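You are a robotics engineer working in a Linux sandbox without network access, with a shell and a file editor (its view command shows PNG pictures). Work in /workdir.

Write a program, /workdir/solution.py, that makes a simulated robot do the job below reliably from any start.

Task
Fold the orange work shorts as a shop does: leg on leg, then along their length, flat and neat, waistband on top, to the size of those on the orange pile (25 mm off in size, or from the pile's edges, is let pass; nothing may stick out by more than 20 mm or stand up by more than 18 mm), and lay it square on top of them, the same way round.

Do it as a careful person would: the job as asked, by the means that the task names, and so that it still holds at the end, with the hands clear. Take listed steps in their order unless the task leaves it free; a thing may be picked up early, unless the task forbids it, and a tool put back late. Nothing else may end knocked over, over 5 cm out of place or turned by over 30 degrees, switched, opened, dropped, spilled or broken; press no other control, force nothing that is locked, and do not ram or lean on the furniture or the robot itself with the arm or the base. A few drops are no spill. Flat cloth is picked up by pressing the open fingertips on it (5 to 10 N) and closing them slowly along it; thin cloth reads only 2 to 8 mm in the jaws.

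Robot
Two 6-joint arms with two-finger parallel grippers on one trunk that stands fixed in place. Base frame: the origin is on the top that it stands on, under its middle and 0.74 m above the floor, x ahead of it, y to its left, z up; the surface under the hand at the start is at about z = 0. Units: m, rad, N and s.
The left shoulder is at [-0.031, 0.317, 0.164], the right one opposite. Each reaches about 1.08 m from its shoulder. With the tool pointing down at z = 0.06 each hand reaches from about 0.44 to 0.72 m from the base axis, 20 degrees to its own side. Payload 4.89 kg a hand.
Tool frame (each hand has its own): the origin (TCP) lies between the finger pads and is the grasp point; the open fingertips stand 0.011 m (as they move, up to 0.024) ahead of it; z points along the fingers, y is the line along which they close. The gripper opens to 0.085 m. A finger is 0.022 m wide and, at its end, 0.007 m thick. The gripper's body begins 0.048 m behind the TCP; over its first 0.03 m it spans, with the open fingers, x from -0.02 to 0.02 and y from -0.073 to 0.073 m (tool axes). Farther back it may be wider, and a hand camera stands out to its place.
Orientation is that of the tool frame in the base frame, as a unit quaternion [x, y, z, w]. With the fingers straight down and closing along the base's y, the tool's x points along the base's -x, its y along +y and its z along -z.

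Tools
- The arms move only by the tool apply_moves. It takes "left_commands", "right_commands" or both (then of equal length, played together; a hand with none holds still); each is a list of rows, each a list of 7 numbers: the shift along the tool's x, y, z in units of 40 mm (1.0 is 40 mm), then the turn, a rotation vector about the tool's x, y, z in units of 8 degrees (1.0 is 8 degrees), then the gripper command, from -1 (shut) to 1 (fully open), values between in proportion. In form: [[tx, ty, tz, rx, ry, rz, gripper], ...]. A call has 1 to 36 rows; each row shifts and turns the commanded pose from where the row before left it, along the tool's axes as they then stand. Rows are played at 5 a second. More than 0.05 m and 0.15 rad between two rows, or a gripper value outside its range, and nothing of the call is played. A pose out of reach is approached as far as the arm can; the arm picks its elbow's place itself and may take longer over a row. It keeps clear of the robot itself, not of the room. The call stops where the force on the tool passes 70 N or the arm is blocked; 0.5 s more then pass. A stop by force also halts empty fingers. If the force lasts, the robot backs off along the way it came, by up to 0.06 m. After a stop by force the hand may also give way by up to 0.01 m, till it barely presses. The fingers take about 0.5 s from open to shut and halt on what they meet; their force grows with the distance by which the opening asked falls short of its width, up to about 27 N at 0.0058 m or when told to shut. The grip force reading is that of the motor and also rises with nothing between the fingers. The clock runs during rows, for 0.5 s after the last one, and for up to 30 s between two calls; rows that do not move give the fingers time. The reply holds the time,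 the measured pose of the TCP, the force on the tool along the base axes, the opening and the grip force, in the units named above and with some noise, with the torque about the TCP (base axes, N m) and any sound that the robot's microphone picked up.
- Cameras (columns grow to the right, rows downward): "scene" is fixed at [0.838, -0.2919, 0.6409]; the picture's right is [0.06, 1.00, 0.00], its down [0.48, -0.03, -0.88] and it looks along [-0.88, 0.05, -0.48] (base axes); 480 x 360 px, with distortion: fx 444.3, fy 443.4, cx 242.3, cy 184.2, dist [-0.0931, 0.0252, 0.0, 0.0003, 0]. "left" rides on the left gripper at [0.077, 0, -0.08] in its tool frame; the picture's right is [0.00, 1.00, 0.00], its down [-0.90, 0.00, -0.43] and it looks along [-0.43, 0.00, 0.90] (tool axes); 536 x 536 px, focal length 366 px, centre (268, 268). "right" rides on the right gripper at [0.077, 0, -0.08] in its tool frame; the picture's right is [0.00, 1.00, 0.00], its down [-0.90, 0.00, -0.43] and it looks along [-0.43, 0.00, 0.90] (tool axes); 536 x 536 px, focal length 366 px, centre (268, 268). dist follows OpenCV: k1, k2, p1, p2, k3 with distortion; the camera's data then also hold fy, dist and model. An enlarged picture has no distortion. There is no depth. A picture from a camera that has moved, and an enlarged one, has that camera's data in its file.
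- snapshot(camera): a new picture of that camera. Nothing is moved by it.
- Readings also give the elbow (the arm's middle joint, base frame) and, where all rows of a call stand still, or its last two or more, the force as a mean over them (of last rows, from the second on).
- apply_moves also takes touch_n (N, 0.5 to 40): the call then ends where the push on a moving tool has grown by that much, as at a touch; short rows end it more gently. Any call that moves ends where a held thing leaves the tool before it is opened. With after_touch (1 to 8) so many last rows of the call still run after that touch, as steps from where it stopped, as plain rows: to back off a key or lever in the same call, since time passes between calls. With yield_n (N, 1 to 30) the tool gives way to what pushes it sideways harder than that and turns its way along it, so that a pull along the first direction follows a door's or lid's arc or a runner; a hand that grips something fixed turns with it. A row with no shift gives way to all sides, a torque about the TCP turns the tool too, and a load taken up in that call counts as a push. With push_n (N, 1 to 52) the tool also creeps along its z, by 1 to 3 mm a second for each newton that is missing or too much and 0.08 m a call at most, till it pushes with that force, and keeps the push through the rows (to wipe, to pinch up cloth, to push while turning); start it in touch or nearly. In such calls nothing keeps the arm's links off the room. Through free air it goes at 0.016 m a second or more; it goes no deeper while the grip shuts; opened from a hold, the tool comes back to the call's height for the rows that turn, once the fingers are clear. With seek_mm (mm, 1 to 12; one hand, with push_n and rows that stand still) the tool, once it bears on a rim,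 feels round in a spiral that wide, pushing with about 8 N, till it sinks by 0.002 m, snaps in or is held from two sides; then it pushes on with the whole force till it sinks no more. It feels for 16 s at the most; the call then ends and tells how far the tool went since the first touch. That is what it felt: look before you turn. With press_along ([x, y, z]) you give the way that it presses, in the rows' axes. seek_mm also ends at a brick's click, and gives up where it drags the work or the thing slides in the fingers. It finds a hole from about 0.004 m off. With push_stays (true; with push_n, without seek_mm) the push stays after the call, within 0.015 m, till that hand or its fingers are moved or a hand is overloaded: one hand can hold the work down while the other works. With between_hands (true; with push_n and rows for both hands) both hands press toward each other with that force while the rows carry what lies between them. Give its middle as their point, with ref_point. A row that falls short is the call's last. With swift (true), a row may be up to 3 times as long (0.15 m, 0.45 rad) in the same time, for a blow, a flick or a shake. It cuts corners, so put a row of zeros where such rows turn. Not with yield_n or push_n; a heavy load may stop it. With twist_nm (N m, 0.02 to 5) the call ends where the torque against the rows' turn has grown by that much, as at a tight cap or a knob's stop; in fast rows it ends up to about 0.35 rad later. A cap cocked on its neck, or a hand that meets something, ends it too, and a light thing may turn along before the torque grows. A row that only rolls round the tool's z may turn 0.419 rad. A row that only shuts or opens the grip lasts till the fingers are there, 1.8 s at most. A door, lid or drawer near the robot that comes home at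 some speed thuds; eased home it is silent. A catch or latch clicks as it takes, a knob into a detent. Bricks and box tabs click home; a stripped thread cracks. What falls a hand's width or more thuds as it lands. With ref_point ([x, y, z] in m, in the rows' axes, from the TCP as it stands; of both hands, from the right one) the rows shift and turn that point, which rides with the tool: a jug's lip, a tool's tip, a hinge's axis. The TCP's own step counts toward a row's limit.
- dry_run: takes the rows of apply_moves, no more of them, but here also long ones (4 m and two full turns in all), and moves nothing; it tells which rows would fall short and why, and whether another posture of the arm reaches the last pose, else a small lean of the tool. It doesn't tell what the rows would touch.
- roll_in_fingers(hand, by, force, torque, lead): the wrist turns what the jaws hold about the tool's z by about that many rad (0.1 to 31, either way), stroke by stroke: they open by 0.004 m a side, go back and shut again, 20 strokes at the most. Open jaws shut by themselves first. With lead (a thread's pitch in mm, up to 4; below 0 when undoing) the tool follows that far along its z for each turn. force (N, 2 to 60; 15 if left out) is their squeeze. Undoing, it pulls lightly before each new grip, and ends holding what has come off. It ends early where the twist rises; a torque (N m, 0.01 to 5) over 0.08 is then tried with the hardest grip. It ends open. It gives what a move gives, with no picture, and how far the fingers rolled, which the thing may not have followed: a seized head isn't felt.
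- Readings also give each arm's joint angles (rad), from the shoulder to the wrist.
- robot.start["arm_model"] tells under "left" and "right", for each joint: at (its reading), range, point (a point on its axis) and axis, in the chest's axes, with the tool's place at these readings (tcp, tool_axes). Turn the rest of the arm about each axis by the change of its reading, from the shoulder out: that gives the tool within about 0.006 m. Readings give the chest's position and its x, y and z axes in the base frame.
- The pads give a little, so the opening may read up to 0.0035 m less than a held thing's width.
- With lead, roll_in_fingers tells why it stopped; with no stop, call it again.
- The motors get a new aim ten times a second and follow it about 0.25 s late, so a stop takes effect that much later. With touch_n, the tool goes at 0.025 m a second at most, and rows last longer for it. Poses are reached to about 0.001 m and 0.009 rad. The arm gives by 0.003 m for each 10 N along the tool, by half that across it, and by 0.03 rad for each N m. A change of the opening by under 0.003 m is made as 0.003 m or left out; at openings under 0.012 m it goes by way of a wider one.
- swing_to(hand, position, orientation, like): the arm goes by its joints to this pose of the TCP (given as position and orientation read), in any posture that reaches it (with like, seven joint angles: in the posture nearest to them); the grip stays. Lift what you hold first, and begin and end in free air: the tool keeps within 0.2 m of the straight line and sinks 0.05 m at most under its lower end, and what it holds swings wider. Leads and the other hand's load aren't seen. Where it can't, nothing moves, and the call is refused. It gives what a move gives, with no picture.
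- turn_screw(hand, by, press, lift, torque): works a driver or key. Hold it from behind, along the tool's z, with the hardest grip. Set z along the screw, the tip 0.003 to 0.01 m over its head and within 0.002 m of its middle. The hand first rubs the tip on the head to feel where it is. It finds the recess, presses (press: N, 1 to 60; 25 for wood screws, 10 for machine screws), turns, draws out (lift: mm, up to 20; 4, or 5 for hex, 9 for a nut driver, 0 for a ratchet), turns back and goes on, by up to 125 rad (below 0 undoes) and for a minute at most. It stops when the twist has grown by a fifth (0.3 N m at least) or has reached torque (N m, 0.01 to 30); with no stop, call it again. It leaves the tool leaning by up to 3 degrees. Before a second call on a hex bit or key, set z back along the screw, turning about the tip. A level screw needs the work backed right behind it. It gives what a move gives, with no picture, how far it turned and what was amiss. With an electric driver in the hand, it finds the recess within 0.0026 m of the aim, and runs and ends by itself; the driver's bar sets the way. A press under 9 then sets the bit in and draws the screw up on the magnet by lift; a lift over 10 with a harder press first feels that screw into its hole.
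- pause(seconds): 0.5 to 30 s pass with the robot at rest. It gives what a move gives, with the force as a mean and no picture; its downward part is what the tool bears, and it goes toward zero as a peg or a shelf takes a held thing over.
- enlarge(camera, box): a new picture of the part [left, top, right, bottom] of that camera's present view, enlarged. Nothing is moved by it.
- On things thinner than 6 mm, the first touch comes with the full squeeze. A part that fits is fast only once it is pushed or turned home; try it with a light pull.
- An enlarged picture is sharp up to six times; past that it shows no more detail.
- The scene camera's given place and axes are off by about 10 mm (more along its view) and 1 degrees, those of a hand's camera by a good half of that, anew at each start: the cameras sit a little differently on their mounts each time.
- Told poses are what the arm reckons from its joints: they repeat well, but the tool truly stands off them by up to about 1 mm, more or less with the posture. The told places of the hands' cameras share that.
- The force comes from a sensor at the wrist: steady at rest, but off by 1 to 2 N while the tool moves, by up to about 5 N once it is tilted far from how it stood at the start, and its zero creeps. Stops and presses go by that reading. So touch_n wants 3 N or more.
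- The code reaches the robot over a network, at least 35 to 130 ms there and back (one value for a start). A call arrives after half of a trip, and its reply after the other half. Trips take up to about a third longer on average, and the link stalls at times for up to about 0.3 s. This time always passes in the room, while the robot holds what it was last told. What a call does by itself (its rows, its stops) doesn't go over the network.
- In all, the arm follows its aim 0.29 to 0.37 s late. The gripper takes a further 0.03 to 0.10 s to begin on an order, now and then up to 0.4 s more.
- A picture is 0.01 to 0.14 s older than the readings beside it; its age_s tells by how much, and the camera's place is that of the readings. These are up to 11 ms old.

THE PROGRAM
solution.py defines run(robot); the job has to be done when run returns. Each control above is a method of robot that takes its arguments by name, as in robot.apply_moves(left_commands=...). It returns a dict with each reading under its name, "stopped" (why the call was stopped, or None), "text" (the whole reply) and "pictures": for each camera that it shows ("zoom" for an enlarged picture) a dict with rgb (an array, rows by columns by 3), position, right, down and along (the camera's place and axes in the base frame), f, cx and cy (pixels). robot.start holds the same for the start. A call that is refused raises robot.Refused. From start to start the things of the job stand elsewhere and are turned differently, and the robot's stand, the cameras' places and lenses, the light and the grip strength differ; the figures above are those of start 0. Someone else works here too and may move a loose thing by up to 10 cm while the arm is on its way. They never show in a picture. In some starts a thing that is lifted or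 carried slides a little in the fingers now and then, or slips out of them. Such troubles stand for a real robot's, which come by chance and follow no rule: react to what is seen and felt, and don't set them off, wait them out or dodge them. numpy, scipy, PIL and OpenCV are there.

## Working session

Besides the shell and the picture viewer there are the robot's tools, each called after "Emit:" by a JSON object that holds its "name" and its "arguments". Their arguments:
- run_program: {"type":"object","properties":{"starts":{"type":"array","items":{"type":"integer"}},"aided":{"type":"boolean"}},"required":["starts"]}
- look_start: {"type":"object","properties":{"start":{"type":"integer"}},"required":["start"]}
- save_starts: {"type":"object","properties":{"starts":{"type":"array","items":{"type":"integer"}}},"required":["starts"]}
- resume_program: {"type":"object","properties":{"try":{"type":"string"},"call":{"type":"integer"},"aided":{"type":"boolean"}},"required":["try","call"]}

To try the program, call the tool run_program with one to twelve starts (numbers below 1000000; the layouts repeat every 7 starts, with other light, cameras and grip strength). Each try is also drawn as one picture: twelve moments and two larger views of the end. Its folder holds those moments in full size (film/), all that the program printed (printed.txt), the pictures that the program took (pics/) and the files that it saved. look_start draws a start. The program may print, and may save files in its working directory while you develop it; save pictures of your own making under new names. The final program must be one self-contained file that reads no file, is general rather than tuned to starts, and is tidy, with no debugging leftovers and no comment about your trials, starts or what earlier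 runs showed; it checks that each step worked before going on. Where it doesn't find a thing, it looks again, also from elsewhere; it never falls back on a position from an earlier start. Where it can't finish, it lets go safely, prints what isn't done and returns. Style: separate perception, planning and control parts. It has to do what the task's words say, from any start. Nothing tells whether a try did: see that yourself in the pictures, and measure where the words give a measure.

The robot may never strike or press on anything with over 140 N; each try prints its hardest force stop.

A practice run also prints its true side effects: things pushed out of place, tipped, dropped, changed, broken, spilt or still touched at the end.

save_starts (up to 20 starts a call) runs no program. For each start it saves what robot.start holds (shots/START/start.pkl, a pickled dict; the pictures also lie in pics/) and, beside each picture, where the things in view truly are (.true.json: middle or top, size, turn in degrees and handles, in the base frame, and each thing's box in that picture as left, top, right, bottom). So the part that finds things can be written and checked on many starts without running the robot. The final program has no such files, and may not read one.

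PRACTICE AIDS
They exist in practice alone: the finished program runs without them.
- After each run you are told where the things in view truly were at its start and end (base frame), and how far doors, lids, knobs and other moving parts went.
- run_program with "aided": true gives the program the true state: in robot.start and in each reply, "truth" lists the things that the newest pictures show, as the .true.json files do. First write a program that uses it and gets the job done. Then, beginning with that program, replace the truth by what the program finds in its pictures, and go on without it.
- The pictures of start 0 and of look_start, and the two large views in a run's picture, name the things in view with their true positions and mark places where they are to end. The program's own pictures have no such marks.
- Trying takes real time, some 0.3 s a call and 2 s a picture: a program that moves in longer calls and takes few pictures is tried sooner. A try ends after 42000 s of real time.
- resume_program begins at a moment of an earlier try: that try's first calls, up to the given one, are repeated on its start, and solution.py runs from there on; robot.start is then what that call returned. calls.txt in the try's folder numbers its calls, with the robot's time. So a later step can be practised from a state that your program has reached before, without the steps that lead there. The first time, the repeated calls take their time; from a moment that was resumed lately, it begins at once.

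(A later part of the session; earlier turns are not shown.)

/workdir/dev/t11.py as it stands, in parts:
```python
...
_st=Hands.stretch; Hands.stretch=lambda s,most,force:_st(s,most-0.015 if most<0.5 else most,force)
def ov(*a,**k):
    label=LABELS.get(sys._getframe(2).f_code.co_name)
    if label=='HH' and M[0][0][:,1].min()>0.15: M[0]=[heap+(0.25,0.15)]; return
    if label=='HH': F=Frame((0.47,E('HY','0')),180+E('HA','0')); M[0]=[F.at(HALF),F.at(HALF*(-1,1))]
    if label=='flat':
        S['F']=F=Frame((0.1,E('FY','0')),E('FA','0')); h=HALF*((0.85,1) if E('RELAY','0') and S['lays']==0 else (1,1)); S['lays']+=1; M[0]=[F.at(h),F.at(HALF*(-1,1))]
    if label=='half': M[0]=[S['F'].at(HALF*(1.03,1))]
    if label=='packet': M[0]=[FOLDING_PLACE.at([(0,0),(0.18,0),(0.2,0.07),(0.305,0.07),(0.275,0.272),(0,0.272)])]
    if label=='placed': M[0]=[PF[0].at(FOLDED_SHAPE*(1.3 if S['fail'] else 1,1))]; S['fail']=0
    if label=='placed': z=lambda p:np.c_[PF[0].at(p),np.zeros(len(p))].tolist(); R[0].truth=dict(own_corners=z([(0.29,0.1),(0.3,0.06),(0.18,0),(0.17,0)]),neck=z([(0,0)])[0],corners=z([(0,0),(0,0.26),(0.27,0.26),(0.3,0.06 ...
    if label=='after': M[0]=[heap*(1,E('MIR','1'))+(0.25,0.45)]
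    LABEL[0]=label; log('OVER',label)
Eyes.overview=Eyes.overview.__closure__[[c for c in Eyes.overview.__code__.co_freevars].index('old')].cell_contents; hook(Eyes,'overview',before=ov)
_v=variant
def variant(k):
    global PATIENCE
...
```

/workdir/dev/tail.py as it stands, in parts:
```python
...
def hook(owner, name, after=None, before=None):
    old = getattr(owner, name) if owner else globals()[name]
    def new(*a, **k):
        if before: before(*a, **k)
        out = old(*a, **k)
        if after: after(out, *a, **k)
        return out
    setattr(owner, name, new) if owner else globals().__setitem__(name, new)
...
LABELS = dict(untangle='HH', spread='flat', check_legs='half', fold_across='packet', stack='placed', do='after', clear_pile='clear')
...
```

```bash
cd /workdir && cat dev/m/d_move.py dev/m/e_job.py
```

```text
# ---------------------------------------------------------------------------------------------------------------------
# Control
# ---------------------------------------------------------------------------------------------------------------------

def tool_axes(yaw, lean):
    upright = Rotation.from_euler('z', yaw, degrees=True).as_matrix() @ np.diag([-1.0, 1.0, -1.0])
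    return Rotation.from_rotvec([lean[1], -lean[0], 0], degrees=True).as_matrix() @ upright


def tip_offset(axes, gap):
    """From the TCP to the middle between the fingertips, at the height of their lowest edge."""
    return tip_length(gap) * axes[:, 2] - [0, 0, 0.011 * abs(axes[2, 0]) + gap / 2 * abs(axes[2, 1])]


class Arms:
    """Turns waypoints into rows of apply_moves and keeps the latest readings."""

    def __init__(self, robot):
        self.robot, self.reading = robot, robot.start
        self.aim = {}
        for hand in HANDS:
            self.take_aim(hand, self.gap(hand))

    def position(self, hand):
        return np.array(self.reading[hand + '_position'], float)

    def axes(self, hand):
        return Rotation.from_quat(self.reading[hand + '_orientation']).as_matrix()

    def gap(self, hand):
        return float(self.reading[hand + '_finger_gap'])

    def take_aim(self, hand, gap):
        """Makes the measured pose the last waypoint; the joints tell how far round the wrist is."""
        axes, joints = self.axes(hand), self.reading[hand + '_joint angles']
        lean = unit(axes[:2, 2]) * np.degrees(np.arccos(np.clip(-axes[2, 2], -1, 1)))
        yaw = bearing(-(tool_axes(0, lean) @ np.diag([-1.0, 1.0, -1.0])).T @ axes[:, 0])
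        by_joints = SIDE[hand] * np.degrees(joints[-1] - joints[0])
        tip = self.position(hand) + tip_offset(axes, gap)
        self.aim[hand] = pose(tip, tip[2], by_joints + wrap(yaw - by_joints), lean, gap)

    def fill(self, hand, waypoints):
        filled = [self.aim[hand]]
        for waypoint in np.atleast_2d(waypoints):
            filled.append(np.where(np.isnan(waypoint), filled[-1], waypoint))
        return np.array(filled)

    def move(self, paths, speed, then=None, **options):
        """The hands pass their waypoints together, easing in and out of `speed`; the rows `then` follow."""
        paths = {hand: self.fill(hand, path) for hand, path in paths.items()}
        stride = speed / 5
        steps = np.diff(list(paths.values()), axis=1)
        rows_needed = np.maximum(np.linalg.norm(steps[..., :3], axis=2) / stride,
                                 np.linalg.norm(steps[..., 3:6], axis=2) / min(200 * stride, 22))
        marks = np.r_[0, np.cumsum(np.maximum(rows_needed.max(0), 1e-3))]
        pace = np.r_[0.5, np.ones(max(0, int(np.ceil(marks[-1])) - 1)), 0.5]
        moments = np.cumsum(pace) * marks[-1] / pace.sum()
        then = then or {}
        still = [pose()] * max(map(len, then.values()), default=0)
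        return self.play({hand: [*resample(path, marks, moments), *then.get(hand, still)]
                          for hand, path in paths.items()}, **options)

    def play(self, paths, **options):
        """One row for each waypoint, more where a step is too long. Returns why the hands stopped short, or None."""
        paths = {hand: self.fill(hand, path) for hand, path in paths.items()}
        steps = np.diff(list(paths.values()), axis=1)
        sizes = np.maximum(np.linalg.norm(steps[..., :3], axis=2) / 0.13, np.linalg.norm(steps[..., 3:6], axis=2) / 23)
        marks = np.r_[0, np.cumsum(np.floor(sizes.max(0)) + 1)]
        paths = {hand: resample(path, marks, np.arange(1, marks[-1] + 1)) for hand, path in paths.items()}
        for first in range(0, int(marks[-1]), 36):
            trouble = self.send({hand: path[first:first + 36] for hand, path in paths.items()}, options)
            if trouble:
                return trouble
        return None

    def send(self, paths, options):
        rows = {hand + '_commands': self.rows(hand, path) for hand, path in paths.items()}
        every = np.concatenate(list(rows.values()))
        if np.linalg.norm(every[:, :3], axis=1).max() > 1.24 or np.linalg.norm(every[:, 3:6], axis=1).max() > 1.07:
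            options = dict(options, swift=True)
        try:
            self.reading = self.robot.apply_moves(**rows, **options)
        except self.robot.Refused as refusal:
            return f'a move was refused ({refusal})'
        trouble = self.reading['stopped']
        for hand, path in paths.items():
            self.aim[hand] = goal = path[-1]
            tip = self.position(hand) + tip_offset(self.axes(hand), goal[6])
            if self.reading['stopped'] or np.linalg.norm(tip - goal[:3]) > 0.012:
                self.take_aim(hand, goal[6])
                trouble = trouble or f'the {hand} hand fell short'
        return trouble

    def rows(self, hand, waypoints):
        place, axes = self.position(hand), self.axes(hand)
        rows = []
        for waypoint in waypoints:
            goal = tool_axes(waypoint[3], waypoint[4:6])
            tcp = waypoint[:3] - tip_offset(goal, waypoint[6])
            turn = Rotation.from_matrix(axes.T @ goal).as_rotvec(degrees=True)
            grip = np.clip(2 * waypoint[6] / OPEN - 1, -1, 1)
            rows.append([*(axes.T @ (tcp - place) / 0.04).tolist(), *(turn / 8).tolist(), float(grip)])
            place, axes = tcp, goal
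        return rows


class Hands(Arms):
    """Handles cloth, and raises a Mishap where a move is cut short or a hand loses its hold."""

    def holds(self, hand):
        return self.aim[hand][6] == 0 and self.gap(hand) > 0.0008

    def check_holds(self):
        for hand in HANDS:
            if self.aim[hand][6] == 0 and not self.holds(hand):
                raise Mishap(f'the cloth left the {hand} hand')

    def go(self, paths, speed, then=None):
        trouble = self.move(paths, speed, then)
        if trouble:
            raise Mishap(trouble)

    def carry(self, paths, speed, then=None):
        self.go(paths, speed, then)
        self.check_holds()

    def pinch(self, grips, via=None):
        """Takes the cloth; a hand that gets too little of it tries again, wider open and pressing harder."""
        via = via or {}
        for _ in range(3):
            trouble = self.move({hand: [*via.get(hand, []), above(hand, grip)] for hand, grip in grips.items()}, 0.5,
                                then={hand: closing(grip) for hand, grip in grips.items()})
            if any(np.linalg.norm(self.aim[hand][:3] - (*grip.xy, grip.z)) > 0.012 for hand, grip in grips.items()):
                raise Mishap(trouble)
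            grips = {hand: grip._replace(gap=min(grip.gap + 0.012, OPEN), z=grip.z - 0.002,
                                         thickness=0.9 * grip.thickness)
                     for hand, grip in grips.items() if not self.holds(hand) or self.gap(hand) < grip.thickness}
            if not grips:
                return
            via = {}
        raise Mishap('the fingers got no hold of the cloth')

    def stretch(self, most, force):
        """Draws the hands apart until the cloth is taut, and returns half the distance between them."""
        def line():
            return self.aim['left'][:3] - self.aim['right'][:3]

        step = unit(line()) * max(most - np.linalg.norm(line()), 0.002) / 2
        goals = {hand: self.aim[hand][:3] + SIDE[hand] * step for hand in HANDS}
        self.move({hand: pose(goal, goal[2]) for hand, goal in goals.items()}, 0.12, touch_n=force)
        self.check_holds()
        return np.linalg.norm(line()) / 2

    def shake(self):
        self.play({hand: [pose(self.aim[hand][:2] - (back, 0)) for back in [0.04, 0.04, 0, 0] * 2 + [0]]
                   for hand in HANDS})
        self.check_holds()

    def press(self, paths):
        """Plays these pats; a hand that has none waits aside."""
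        for hand in set(HANDS) - set(paths):
            self.go({hand: [pose(z=max(self.aim[hand][2], 0.2)), aside(hand)]}, 0.6)
        if self.move({hand: [path[0] + pose((0, 0), 0.06, 0, (0, 0), 0), path[0]] for hand, path in paths.items()}, 0.5,
                     then={hand: [*path, pose(z=path[-1][2] + 0.1)] for hand, path in paths.items()}):
            self.go({hand: pose(z=0.2) for hand in paths}, 0.3)

    def let_go(self, z, away, gap):
        self.play({hand: opening(self.aim[hand], z, np.array(away[hand]), gap) for hand in HANDS})

    def put_down(self):
        """Lowers what is still held onto the bench, lets go and lifts the hands clear."""
        raised = [hand for hand in HANDS if self.holds(hand) and self.aim[hand][2] > 0.13]
        if len(raised) == 1:
            idle = OTHER[raised[0]]
            self.move({idle: [pose(z=max(self.aim[idle][2], 0.2), gap=OPEN), aside(idle)]}, 0.4)
        if raised:
            places = {hand: np.clip(self.aim[hand][:2], (0.25, -0.3), (0.45, 0.3)) for hand in raised}
            self.move({hand: pose(xy, 0.13, lean=roomy(hand, xy)) for hand, xy in places.items()}, 0.3)
        self.play({hand: [pose(gap=max(0.05, self.aim[hand][6])), pose()] for hand in HANDS})
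        self.move({hand: pose(z=max(self.aim[hand][2], 0.38)) for hand in HANDS}, 0.4)


class Eyes:
    """Brings the hand cameras to their vantage points and takes pictures."""

    def __init__(self, robot, arms):
        self.robot, self.arms = robot, arms
        self.errors = {hand: np.zeros(6) for hand in HANDS}

    def look(self, *hands):
        pictures = {hand: self.robot.snapshot(camera=hand)['pictures'][hand] for hand in hands}
        return [View(picture, hand, self.arms.gap(hand)).corrected(self.errors[hand])
                for hand, picture in pictures.items()]

    def look_from(self, paths):
        self.arms.move(paths, 0.6, then={hand: [pose()] for hand in paths})
        return self.look(*paths)

    def overview(self, x=0.35, y=0.0, z=0.45, via=None):
        """Two views of the place (x, y), from its left and from its right."""
        return self.look_from({hand: [*(via or {}).get(hand, []),
                                      pose((x, y + 0.15 * SIDE[hand]), z, inward_yaw(hand), (0, 0), OPEN)]
                               for hand in HANDS})

    def scan(self, xy):
        """Four close views of the place `xy`, from which heights can be told."""
        views = []
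        for offset in 0.06 * np.array([(-1, -1), (-1, 1), (1, 1), (1, -1)]):
            views += self.look_from({'right': pose(xy + offset + (0, 0.035), 0.29, 90, -160 * offset - (0, 12), OPEN)})
        return views

    def survey(self):
        """Views of the whole bench, which also tell how the cameras sit on their mounts."""
        self.errors = {hand: np.zeros(6) for hand in HANDS}
        self.arms.move({hand: pose(z=0.41, lean=(0, 0), gap=OPEN) for hand in HANDS}, 0.45)
        views = self.look_from({'left': pose((0.35, 0.2), 0.29, 40), 'right': pose((0.25, -0.62), 0.47, -90)})
        views += self.look_from({'left': pose((0.33, 0.22), 0.24, -20), 'right': pose((0.36, -0.3), 0.26, 0)})
        views += self.look_from({hand: pose((0.33, 0.22 * SIDE[hand]), 0.49, inward_yaw(hand)) for hand in HANDS})
        self.errors = mount_errors(views)
        return [view.corrected(self.errors[view.hand]) for view in views]


# ---------------------------------------------------------------------------------------------------------------------
# The job
# ---------------------------------------------------------------------------------------------------------------------

PATIENCE = 900


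class Job:
    """The steps in their order. Each one looks at its result and raises a Mishap if it is not good."""

    def __init__(self, robot):
        self.hands = Hands(robot)
        self.eyes = Eyes(robot, self.hands)
        self.deadline = robot.start['time'] + PATIENCE
        self.untanglings = 0
        self.home = None
        self.pile = None
        self.stacked = False

    def do(self):
        views = self.eyes.survey()
        while not self.stacked:
            try:
                self.stack(*self.fold_across(*self.fold_legs(*self.flatten(views))))
            except Mishap as mishap:
                print('Taking the job up again:', mishap)
                self.hands.put_down()
                if self.home:
                    self.clear_pile()
                    self.return_pile()
                views = self.eyes.overview()
        self.return_pile()

    def find_shorts(self, views, z):
        pieces = patches(views, z) or patches(self.eyes.survey(), z)
        if not pieces:
            raise Stuck('the shorts are nowhere on the bench')
        return pieces[0]

    def flatten(self, views):
        """Works on the shorts until they lie flat, with the waistband toward the robot."""
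        lays = 0
        while True:
            slack = 0.003 * max(0, self.untanglings - 1)
            shorts = self.find_shorts(views, 0.004)
            frame, fault = lying_flat(shorts)
            if fault < 0.024 + slack:
                return shorts, frame
            if self.hands.reading['time'] > self.deadline:
                raise Stuck('the shorts could not be laid flat in time')
            waist = free_waist(shorts, slack)
            if waist and lays < 2:
                views, lays = self.spread(shorts, waist), lays + 1
            else:
                views, lays = self.untangle(self.find_shorts(views, 0.015)), 0

    def untangle(self, shorts):
        """Goes from far end to far end until each hand has a hem corner, and lays the waistband open."""
        aim = np.array([0.33, 0]) + 0.12 * heading(-90 + 137 * self.untanglings) * (self.untanglings > 0)
        self.untanglings += 1
        holder, grip = heap_grip(shorts, aim)
        self.hands.go({OTHER[holder]: aside(OTHER[holder])}, 0.6)
        self.hands.pinch({holder: grip}, {holder: [pose(grip.xy, 0.28, grip.yaw, roomy(holder, grip.xy))]})
        grip, length = self.trail(holder, 0.52)
        for hop in range(4):
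            if hop and length > HEM_TO_HEM - 0.02:
                break
            holder = self.hand_over(holder, grip)
            grip, length = self.trail(holder, HEM_TO_HEM)
        self.hands.pinch({OTHER[holder]: grip})
        self.hands.carry(hem_lift(holder), 0.45)
        half = self.hands.stretch(0.63, 3) - 0.005
        self.hands.go(hem_lay(half), 0.3, then={hand: dropping(0.175) for hand in HANDS})
        return self.eyes.overview()

    def trail(self, holder, length):
        """Returns the other hand's grip on the far end of the trailed shorts, and their length up to it."""
        watcher, side = OTHER[holder], SIDE[holder]
        for _ in range(3):
            self.hands.carry(trail_paths(holder, self.hands.aim[holder][:2], length), 0.45, then={holder: [pose()]})
            pieces = patches(self.eyes.look(watcher), 0.004)
            if not pieces:
                length -= 0.25
                continue
            tip, inward = far_tip(pieces[0], np.array([0, -side]))
            length = hanging_length(self.hands.aim[holder], tip)
            if tip[1] * side < 0.25:
                return tip_grip(watcher, tip, inward), length
        raise Mishap('the end of the trailed shorts is out of reach')

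    def hand_over(self, holder, grip):
        """Passes the shorts to the other hand. A long trail is first drawn in by both, lest it slide off the bench."""
        taker, held = OTHER[holder], self.hands.aim[holder]
        if abs(held[1]) > 0.46:
            self.hands.pinch({taker: grip})
            self.hands.carry(draw_in(holder, held, grip.xy), 0.45)
            self.hands.play({holder: dropping(0.17)})
        else:
            self.hands.play({holder: [*dropping(held[2]), pose((0.43, 0.46 * SIDE[holder]), 0.34)]})
            self.hands.pinch({taker: grip})
        return taker

    def spread(self, shorts, waist):
        """Hangs the shorts by the waistband and lays them flat."""
        grips = waist_grips(shorts, waist)
        self.hands.pinch(grips)
        self.hands.carry(waist_lift(grips), 0.4)
        half = self.hands.stretch(0.37, 4) - 0.004
        self.hands.shake()
        self.hands.carry(waist_lay(half), 0.3)
        self.hands.let_go(0.005, {hand: (-0.01, 0.012 * SIDE[hand]) for hand in HANDS}, 0.04)
        return self.eyes.overview(0.32, via=chain(abreast(0.2, 0, 0.25, 0.17)))

    def fold_legs(self, shorts, flat):
        self.hands.press(flat_pats(shorts, flat))
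        grips, arcs = leg_fold(shorts, flat)
        self.hands.pinch(grips, {'right': [pose((0.22, -0.22), 0.2, 150, (0, 0))],
                                 'left': [pose((0.42, 0.08), 0.3, -20, (0, 0))]})
        self.hands.carry(arcs, 0.25)
        self.hands.let_go(0.008, {'left': 0.035 * flat.u, 'right': 0.012 * flat.u}, 0.04)
        via = {'right': [pose((0.22, 0.08), 0.3)], 'left': [pose((0.44, 0.33), 0.3)]}
        for paths in leg_fold_pats(*self.check_legs(flat, via)):
            self.hands.press(paths)
        return self.check_legs(flat, {hand: [pose(z=0.35)] for hand in HANDS})

    def check_legs(self, flat, via):
        shorts = self.find_shorts(self.eyes.overview(0.35, 0.13, via=via), 0.008)
        frame = along_centre_fold(shorts, flat)
        if not legs_aligned(shorts, frame):
            raise Mishap('the legs do not lie on each other')
        return shorts, frame

    def fold_across(self, shorts, frame):
        grips = cross_fold_grips(shorts, frame)
        self.hands.pinch(grips, {hand: [pose(z=0.3, yaw=90)] for hand in HANDS})
        self.lay(grips, frame, FOLDING_PLACE, level=0, drag=0.05)
        views = self.eyes.overview(0.38, 0.17, via={'right': [pose((0.28, -0.05), 0.3)],
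                                                    'left': [pose((0.48, 0.2), 0.33)]})
        packet = self.find_shorts(views, 0.012)
        frame = along_centre_fold(packet, FOLDING_PLACE)
        if not folded_to_size(packet, frame):
            raise Mishap('the folded shorts are not of the size of those on the pile')
        return packet, frame

    def lay(self, grips, source, target, level, drag):
        up, down = hang_and_lay(grips, source, target, level, drag)
        self.hands.carry(up, 0.3, then={'left': [pose()]})
        if min(self.hands.gap(hand) for hand in HANDS) < 0.0045:
            raise Mishap('a ply slid out of the fingers')
        self.hands.carry(down, 0.25)
        self.hands.let_go(level + 0.01, {hand: 0.025 * target.v for hand in HANDS}, 0.05)

    def stack(self, packet, frame):
        """Fetches the pile, lays the folded shorts on it and presses them flat."""
        self.hands.go({'left': pose((0.36, 0.36), 0.42)}, 0.6)
        self.home = self.find_pile((0.2, -0.67), via=[pose((0.38, -0.2), 0.4, -60)])
        self.slide_pile(parking_place(packet))
        grips, target = packet_grips(packet, frame), square_on(self.pile, packet, frame)
        self.hands.pinch(grips, {'left': [pose((0.28, 0.2), 0.3, 0)], 'right': [pose((0.47, -0.05), 0.3, 0)]})
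        self.lay(grips, frame, target, level=PILE_HEIGHT, drag=0)
        self.hands.press(stack_pats(packet, frame, target))
        self.smooth()
        self.stacked = True

    def smooth(self):
        """Measures how the shorts lie on the pile, and presses their highest spots until they are flat."""
        self.hands.go({'left': [pose(z=0.3), aside('left')], 'right': [pose(z=0.3), pose()]}, 0.5)
        for rounds_left in range(4, -1, -1):
            views = self.eyes.scan(middle(self.pile))
            if not lies_square(self.find_shorts(views, PILE_HEIGHT + 0.012), self.pile):
                raise Mishap('the shorts do not lie square on the pile')
            spots = bumps(views, middle(self.pile))
            rise = spots[:, 2] - PILE_HEIGHT - FOLDED_THICKNESS
            if rise[0] < (0.011 if rounds_left else 0.016):
                return
            if rounds_left:
                self.hands.press(bump_pats(spots[rise > 0.01]))
        raise Mishap('the shorts do not lie flat on the pile')

    def find_pile(self, near, via=()):
        """Looks for the pile from above `near`, then from above what it saw, then along the right wing."""
        places = [near, None, (0.3, -0.8), (0.4, -0.5), (0.38, -0.2)]
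        pile = None
        for place in places:
            x, y = place if place is not None else middle(pile) if pile else near
            xy = (np.clip(x, 0.25, 0.42), y + 0.05)
            views = self.eyes.look_from({'right': [*via, pose(xy, 0.45, -90, roomy('right', xy), OPEN)]})
            pile, match = best_pile(views)
            if match > (0.3 if self.stacked else 0.65):
                self.pile = pile
                return pile
            via = ()
        raise Stuck('the pile is nowhere to be seen')

    def slide_pile(self, goal):
        """Pushes the pile leg by leg, looking after each push where it went."""
        for _ in range(8):
            leg = next_leg(self.pile, goal)
            if leg is None:
                return
            down, push, up = push_paths(self.pile, leg)
            if not self.hands.move({'right': down[:2]}, 0.5, then={'right': down[2:] + [pose()]}):
                self.hands.move({'right': push}, 0.2, then={'right': up})
            if self.hands.aim['right'][2] < 0.15:
                self.hands.move({'right': pose(z=0.2)}, 0.3)
            self.find_pile(middle(leg))
        raise Stuck('the pile does not go where it is pushed')

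    def clear_pile(self):
        """Takes shorts that were badly laid or dropped away from the pile, to the left side of the bench."""
        for _ in range(3):
            pieces = patches(self.eyes.overview(0.36, -0.02, 0.5), 0.015)
            try:
                self.hands.go({'right': pose((0.36, -0.45), 0.42)}, 0.6)
                self.hands.pinch({'left': clearing_grip(pieces, self.pile)})
                self.hands.carry({'left': CLEARING_PATH}, 0.4)
                return
            except Mishap as mishap:
                print('Clearing the pile again:', mishap)
            finally:
                self.hands.put_down()
        raise Stuck('the shorts could not be taken off the pile')

    def return_pile(self):
        self.hands.move({'left': pose((0.36, 0.42), 0.35)}, 0.6)
        if not self.stacked:
            self.find_pile(middle(self.pile))
        self.slide_pile(self.home)
        self.home = None


def run(robot):
    job = Job(robot)
    try:
        job.do()
        print('The shorts lie folded on the pile.')
    except Stuck as reason:
        job.hands.put_down()
        left = ['the shorts are not folded on the pile'] * (not job.stacked)
        left += ['the pile is not back in its place'] * bool(job.home)
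        print(f'Not done: {" and ".join(left)}, because {reason}.')
```

```bash
cd /workdir && cat dev/tail.py; for k in 0 1; do ST=$k FAIL=$k timeout 250 python3 dev/t11.py 2>&1 | grep -E '!!!!|^(SAY|CRASH|Taking|Not|The)|Error|line' | head -30; echo ---; done
```

```text
# ======== development tail ========
import os, re, time, pickle, builtins, sys, traceback
_LOG = open('log.txt', 'a') if os.path.basename(os.getcwd()) != 'workdir' else None
np.set_printoptions(precision=3, suppress=True, linewidth=220)
def log(*a): builtins.print(*a, file=_LOG, flush=True)
def print(*a): builtins.print(*a); _LOG and log('SAY', *a)
def start_no():
    m = re.search(r'start(\d+)', os.getcwd()); return int(m.group(1)) if m else int(os.environ.get('ST', 0))
class Spy:
    def __init__(s, robot):
        s._r = robot; s.start = robot.start; s.Refused = robot.Refused; s.n = 0; s.truth = None; s.pile = None; s.t = robot.start['time']; s.keep(robot.start)
    def keep(s, r):
        for t in r.get('truth') or []:
            if t['name'] == 'orange work shorts': s.truth = t
            if t['name'] == 'folded orange shorts' and t['centre'][2] > 0.02: s.pile = t
    def corners(s): return np.array(s.truth['own_corners'] + [s.truth['neck']]) if s.truth else np.zeros((5, 3))
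    def __getattr__(s, name):
        f = getattr(s._r, name)
        def call(**kw):
            t = time.time(); r = f(**kw); s.n += 1; s.keep(r)
            if name == 'apply_moves':
                n = len(kw.get('left_commands') or kw.get('right_commands'))
                notes = [l for l in r.get('text', '').split('\n') if 'short' in l and 'orange' not in l or 'hardest' in l or 'sound' in l]
                log(f"[{s.n}] t={r['time']:.1f} ({n} rows {r['time']-s.t:.1f}s, real {time.time()-t:.0f})", *(f"| {h[0]} {np.array(r[h+'_position'])} F{r[h+'_force']} g{r[h+'_finger_gap']*1000:.1f}" for h in HANDS), (r['stopped'] or '')[:70], ' '.join(notes)[:200])
            elif name == 'snapshot':
                T = s.truth
                log(f"[{s.n}] snap {kw['camera']}", *(('H', T['own_corners'][:2], 'W', T['own_corners'][2:], 'C', T['neck'], 'top', T['top_z']) if T else ()))
            s.t = r.get('time', s.t)
            return r
        return call
R = [None]
def hook(owner, name, after=None, before=None):
    old = getattr(owner, name) if owner else globals()[name]
    def new(*a, **k):
        if before: before(*a, **k)
        out = old(*a, **k)
        if after: after(out, *a, **k)
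        return out
    setattr(owner, name, new) if owner else globals().__setitem__(name, new)
def fr(F): return f'{F.origin} {F.angle:.1f}' if F else 'None'
def own(F):
    C = R[0].corners(); T = R[0].truth or {}
    return f"H,W,C {F.own(C[:, :2]).ravel()} z {C[:, 2]} top {T.get('top_z')} open {T.get('lies_open')} box {F.own(np.array(T.get('corners', [[0, 0, 0]]))[:, :2]).ravel()}"
def zooms(view, size=170):
    m = cv2.morphologyEx((orange(view.rgb) & (view.clear() > 0)).astype(np.uint8), cv2.MORPH_OPEN, np.ones((5, 5), np.uint8)); m[400:] = 0
    n, l, st, _ = cv2.connectedComponentsWithStats(m)
    if n < 2: return
    k = 1 + np.argmax(st[1:, 4]); x, y, w, h = st[k, :4]; m = l == k
    for v in np.linspace(max(0, min(y - 5, 536 - size)), min(536 - size, max(0, y + h + 5 - size)), int(np.ceil((h + 10) / size))):
        for u in np.linspace(max(0, min(x - 5, 536 - size)), min(536 - size, max(0, x + w + 5 - size)), int(np.ceil((w + 10) / size))):
            if m[int(v):int(v) + size, int(u):int(u) + size].sum() > 300: R[0].enlarge(camera=view.hand, box=[int(u), int(v), int(u) + size, int(v) + size])
LABELS = dict(untangle='HH', spread='flat', check_legs='half', fold_across='packet', stack='placed', do='after', clear_pile='clear')
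LABEL = [None]
def _before_overview(*a, **k): LABEL[0] = LABELS.get(sys._getframe(2).f_code.co_name, 'other')
def _before_look(*a):
    if LABEL[0]: log('OVER', LABEL[0])
def _after_look(views, *a):
    label, LABEL[0] = LABEL[0], None
    if label in ZOOM:
        for v in views: zooms(v)
ZOOM = ('half', 'packet', 'placed')
hook(Eyes, 'overview', before=_before_overview); hook(Eyes, 'look', _after_look, _before_look)
hook(Eyes, 'survey', lambda out, s: _LOG and pickle.dump(s.errors, open('errors.pkl', 'wb')))
def _tip(out, held, tip):
    d = np.linalg.norm(R[0].corners()[:4, :2] - tip, axis=1); i, j = np.argsort(d)[:2]
    log('TIP', tip, 'from', held[:3], f'L {out:.2f}', 'HHWW'[i] + str(i), round(d[i], 3), 'HHWW'[j] + str(j), round(d[j], 3))
hook(None, 'hanging_length', _tip)
hook(None, 'heap_grip', lambda out, p, aim: log('GRASP', out[0], out[1].xy, round(p.area, 3)))
hook(Hands, 'stretch', lambda out, *a: log('SPAN', round(2 * out, 3)))
hook(None, 'free_waist', lambda F, p, slack: log('WAIST', fr(F), F and p.crotch(F), F and np.ptp(p.span(F, v=0.009))))
def _flat(out, p):
    F = out[0]
    if p.crotch(F): log('FLAT', fr(F), round(out[1], 3), 'lack', np.ravel([half_width(v) - p.span(F, v=v) * (-1, 1) for v in (0.025, 0.15, 0.22, 0.28, 0.34, 0.45)]), 'crotch', round(p.crotch(F), 3), 'top', (R[0].truth or {}).get('top_z'), 'Wz', R[0].corners()[2:4, 2])
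hook(None, 'lying_flat', _flat)
hook(None, 'legs_aligned', lambda out, p, F: log('STRIP', out, fr(F), 'excess', np.array([p.span(F, v=v)[1] - half_width(v) for v in (0.02, 0.15, 0.22, 0.28, 0.34, 0.45)]), *p.bounds(F), own(F)))
hook(None, 'folded_to_size', lambda out, p, F: log('PACKET', out, fr(F), *p.bounds(F), own(F)))
hook(None, 'lies_square', lambda out, p, F: log('PLACED', out, *p.bounds(F), own(F)))
hook(None, 'best_pile', lambda out, v: log('PILE', out[0] and middle(out[0]), out[0] and round(out[0].angle - 180, 1), round(out[1], 2), R[0].pile and (R[0].pile['centre'], R[0].pile['yaw'] + 90)))
def state(label, hand='right'):
    R[0].snapshot(camera=hand); C = R[0].corners(); T = R[0].truth or {}
    log('STATE', label, 'WC', np.linalg.norm(C[2:4, :2] - C[4, :2], axis=1), 'z', C[:, 2], 'top', T.get('top_z'))
def scene_zoom(xy, label, z=0.04):
    p = R[0].start['pictures']['scene']; v = View(p, 'left', 0); c = v.pixels(np.r_[xy, z]); box = np.r_[c - (90, 67), c + (90, 67)].round().astype(int)
    box += np.tile(np.clip(-box[:2], 0, None) - np.clip(box[2:] - (480, 360), 0, None), 2)
    log('SCENE', label); R[0].enlarge(camera='scene', box=box.tolist())
_run = run
def run(robot):
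    R[0] = Spy(robot); variant(start_no() % 12)
    try: _run(R[0])
    except Exception: log('CRASH', traceback.format_exc()); raise
    log('OVER end'); R[0].snapshot(camera='right'); log('END', R[0].truth, R[0].pile)
hook(None, 'bumps', lambda out, v, xy: log('BUMPS', xy, 'top', (R[0].truth or {}).get('top_z'), 'spots', np.c_[J['job'].pile.own(out[:, :2]), out[:, 2]].ravel() if 'job' in J else out.ravel()))
J = {}
hook(Job, 'do', before=lambda job: J.update(job=job))
hook(Eyes, 'scan', before=lambda *a: log('SCAN'))
  !!!! {'r.bracket': (0.014, 9)} ['do', 'fold_legs', 'press']
  !!!! {'pair': (0.03, 1)} ['fold_across', 'lay', 'carry']
  !!!! {'r.wall': (0.013, 9)} ['do', 'stack', 'press']
Taking the job up again: the shorts do not lie square on the pile
  !!!! {'r.bracket': (0.014, 9)} ['do', 'fold_legs', 'press']
  !!!! {'pair': (0.03, 1)} ['fold_across', 'lay', 'carry']
Taking the job up again: the shorts do not lie square on the pile
  !!!! {'r.bracket': (0.014, 9)} ['do', 'fold_legs', 'press']
  !!!! {'pair': (0.03, 1)} ['fold_across', 'lay', 'carry']
Taking the job up again: the shorts do not lie square on the pile
  !!!! {'r.bracket': (0.014, 9)} ['do', 'fold_legs', 'press']
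  !!!! {'pair': (0.03, 1)} ['fold_across', 'lay', 'carry']
Taking the job up again: the shorts do not lie square on the pile
  !!!! {'r.bracket': (0.014, 9)} ['do', 'fold_legs', 'press']
  !!!! {'pair': (0.03, 1)} ['fold_across', 'lay', 'carry']
Taking the job up again: the shorts do not lie square on the pile
Not done: the shorts are not folded on the pile, because the shorts could not be laid flat in time.
---
  !!!! {'r.bracket': (0.014, 9)} ['do', 'fold_legs', '<lambda>', 'press']
  !!!! {'pair': (0.03, 1)} ['fold_across', 'lay', 'carry']
Taking the job up again: the shorts do not lie square on the pile
  !!!! {'r.bracket': (0.014, 9)} ['do', 'fold_legs', '<lambda>', 'press']
  !!!! {'pair': (0.03, 1)} ['fold_across', 'lay', 'carry']
Taking the job up again: the shorts do not lie square on the pile
  !!!! {'r.bracket': (0.014, 9)} ['do', 'fold_legs', '<lambda>', 'press']
  !!!! {'pair': (0.03, 1)} ['fold_across', 'lay', 'carry']
Taking the job up again: the shorts do not lie square on the pile
  !!!! {'r.bracket': (0.014, 9)} ['do', 'fold_legs', '<lambda>', 'press']
  !!!! {'pair': (0.03, 1)} ['fold_across', 'lay', 'carry']
Taking the job up again: the shorts do not lie square on the pile
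  !!!! {'r.bracket': (0.014, 9)} ['do', 'fold_legs', '<lambda>', 'press']
  !!!! {'pair': (0.03, 1)} ['fold_across', 'lay', 'carry']
Taking the job up again: the shorts do not lie square on the pile
Not done: the shorts are not folded on the pile, because the shorts could not be laid flat in time.
---
```

```bash
cd /workdir && python3 - <<'E'
s=open('dev/t11.py').read()
s=s.replace("def ov(*a,**k):\n    label=LABELS.get(sys._getframe(2).f_code.co_name)","def ov(*a,**k):\n    label=k.get('lab') or LABELS.get(sys._getframe(2).f_code.co_name)")
s=s.replace("_v=variant\n","hook(Eyes,'scan',before=lambda *a:ov(lab='placed'))\n_v=variant\n")
open('dev/t11.py','w').write(s)
E
for k in 0 1; do ST=$k FAIL=$k timeout 250 python3 dev/t11.py 2>&1 | grep -E '!!!!|^(SAY|CRASH|Taking|Not|The|PLACED)|Error|line' | head -30 | cut -c1-200; echo ---; done; cat dev/sq.py
```

```text
  !!!! {'r.bracket': (0.014, 9)} ['do', 'fold_legs', 'press']
  !!!! {'pair': (0.03, 1)} ['fold_across', 'lay', 'carry']
PLACED True [-0.001 -0.002] [0.302 0.267] H,W,C [ 0.29  0.1   0.3   0.06  0.18 -0.    0.17 -0.   -0.    0.  ] z [0. 0. 0. 0. 0.] top 0 open None box [-0.    0.    0.    0.26  0.27  0.26  0.3   0.06]
PLACED True [-0.001 -0.002] [0.302 0.267] H,W,C [ 0.29  0.1   0.3   0.06  0.18 -0.    0.17 -0.   -0.    0.  ] z [0. 0. 0. 0. 0.] top 0 open None box [-0.    0.    0.    0.26  0.27  0.26  0.3   0.06]
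PLACED True [-0.001 -0.002] [0.302 0.267] H,W,C [ 0.29  0.1   0.3   0.06  0.18 -0.    0.17 -0.   -0.    0.  ] z [0. 0. 0. 0. 0.] top 0 open None box [-0.    0.    0.    0.26  0.27  0.26  0.3   0.06]
PLACED True [-0.001 -0.002] [0.302 0.267] H,W,C [ 0.29  0.1   0.3   0.06  0.18 -0.    0.17 -0.   -0.    0.  ] z [0. 0. 0. 0. 0.] top 0 open None box [-0.    0.    0.    0.26  0.27  0.26  0.3   0.06]
PLACED True [-0.001 -0.002] [0.302 0.267] H,W,C [ 0.29  0.1   0.3   0.06  0.18 -0.    0.17 -0.   -0.    0.  ] z [0. 0. 0. 0. 0.] top 0 open None box [-0.    0.    0.    0.26  0.27  0.26  0.3   0.06]
The shorts lie folded on the pile.
---
  !!!! {'r.bracket': (0.014, 9)} ['do', 'fold_legs', '<lambda>', 'press']
  !!!! {'pair': (0.03, 1)} ['fold_across', 'lay', 'carry']
PLACED False [-0.001 -0.001] [0.391 0.267] H,W,C [ 0.29  0.1   0.3   0.06  0.18  0.    0.17  0.    0.   -0.  ] z [0. 0. 0. 0. 0.] top 0 open None box [ 0.   -0.    0.    0.26  0.27  0.26  0.3   0.06]
Taking the job up again: the shorts do not lie square on the pile
  !!!! {'r.bracket': (0.014, 9)} ['do', 'fold_legs', '<lambda>', 'press']
  !!!! {'pair': (0.03, 1)} ['fold_across', 'lay', 'carry']
PLACED True [-0.001 -0.001] [0.301 0.267] H,W,C [ 0.29  0.1   0.3   0.06  0.18  0.    0.17  0.   -0.    0.  ] z [0. 0. 0. 0. 0.] top 0 open None box [-0.    0.    0.    0.26  0.27  0.26  0.3   0.06]
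PLACED True [-0.001 -0.001] [0.301 0.267] H,W,C [ 0.29  0.1   0.3   0.06  0.18  0.    0.17  0.   -0.    0.  ] z [0. 0. 0. 0. 0.] top 0 open None box [-0.    0.    0.    0.26  0.27  0.26  0.3   0.06]
PLACED True [-0.001 -0.001] [0.301 0.267] H,W,C [ 0.29  0.1   0.3   0.06  0.18  0.    0.17  0.   -0.    0.  ] z [0. 0. 0. 0. 0.] top 0 open None box [-0.    0.    0.    0.26  0.27  0.26  0.3   0.06]
PLACED True [-0.001 -0.001] [0.301 0.267] H,W,C [ 0.29  0.1   0.3   0.06  0.18  0.    0.17  0.   -0.    0.  ] z [0. 0. 0. 0. 0.] top 0 open None box [-0.    0.    0.    0.26  0.27  0.26  0.3   0.06]
PLACED True [-0.001 -0.001] [0.301 0.267] H,W,C [ 0.29  0.1   0.3   0.06  0.18  0.    0.17  0.   -0.    0.  ] z [0. 0. 0. 0. 0.] top 0 open None box [-0.    0.    0.    0.26  0.27  0.26  0.3   0.06]
The shorts lie folded on the pile.
---
exec(open('/workdir/dev/rel.py').read().split("if __name__=='__main__':\n  rn")[0])
rn=sys.argv[1]
for run in sorted(glob.glob(f'/workdir/runs/{rn}_*'),key=lambda r:int(r.split('start')[1])):
    S=scans(run); s=run.split('start')[1]
    if not S: continue
    V=views(run); T=truths(run); L=open(run+'/log.txt').read().split('\n'); ks,xy,top=S[-1]
    i=next(i for i,l in enumerate(L) if l.startswith(f'[{ks[0]}] snap')); pl=[l for l in L[:i] if l.startswith('PILE')][-1]
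    m=re.match(r'PILE \[(.*?)\] (\S+) \S+ (.*)',pl); seen=folded_about(np.array(m[1].split(),float),180+float(m[2])); tr=eval(m[3]); box=Frame(np.array(tr[0][:2]),180+tr[1])
    p=patches([V[k] for k in ks],PILE_HEIGHT+0.012)[0]; print(s,*p.bounds(seen),np.diff(p.bounds(seen),axis=0))
    e=[l for l in L if l.startswith('END')][0]; a,b=eval('('+e[4:].replace('} {','},{')+')'); end=Frame(np.array(b['centre'][:2]),270+b['yaw'])
    print('   before',box.own(T[ks[-1]][:,:2]).ravel(),'\n   after ',end.own(np.array(a['own_corners']+[a['neck']])[:,:2]).ravel(),b['centre'],b['yaw'])
```

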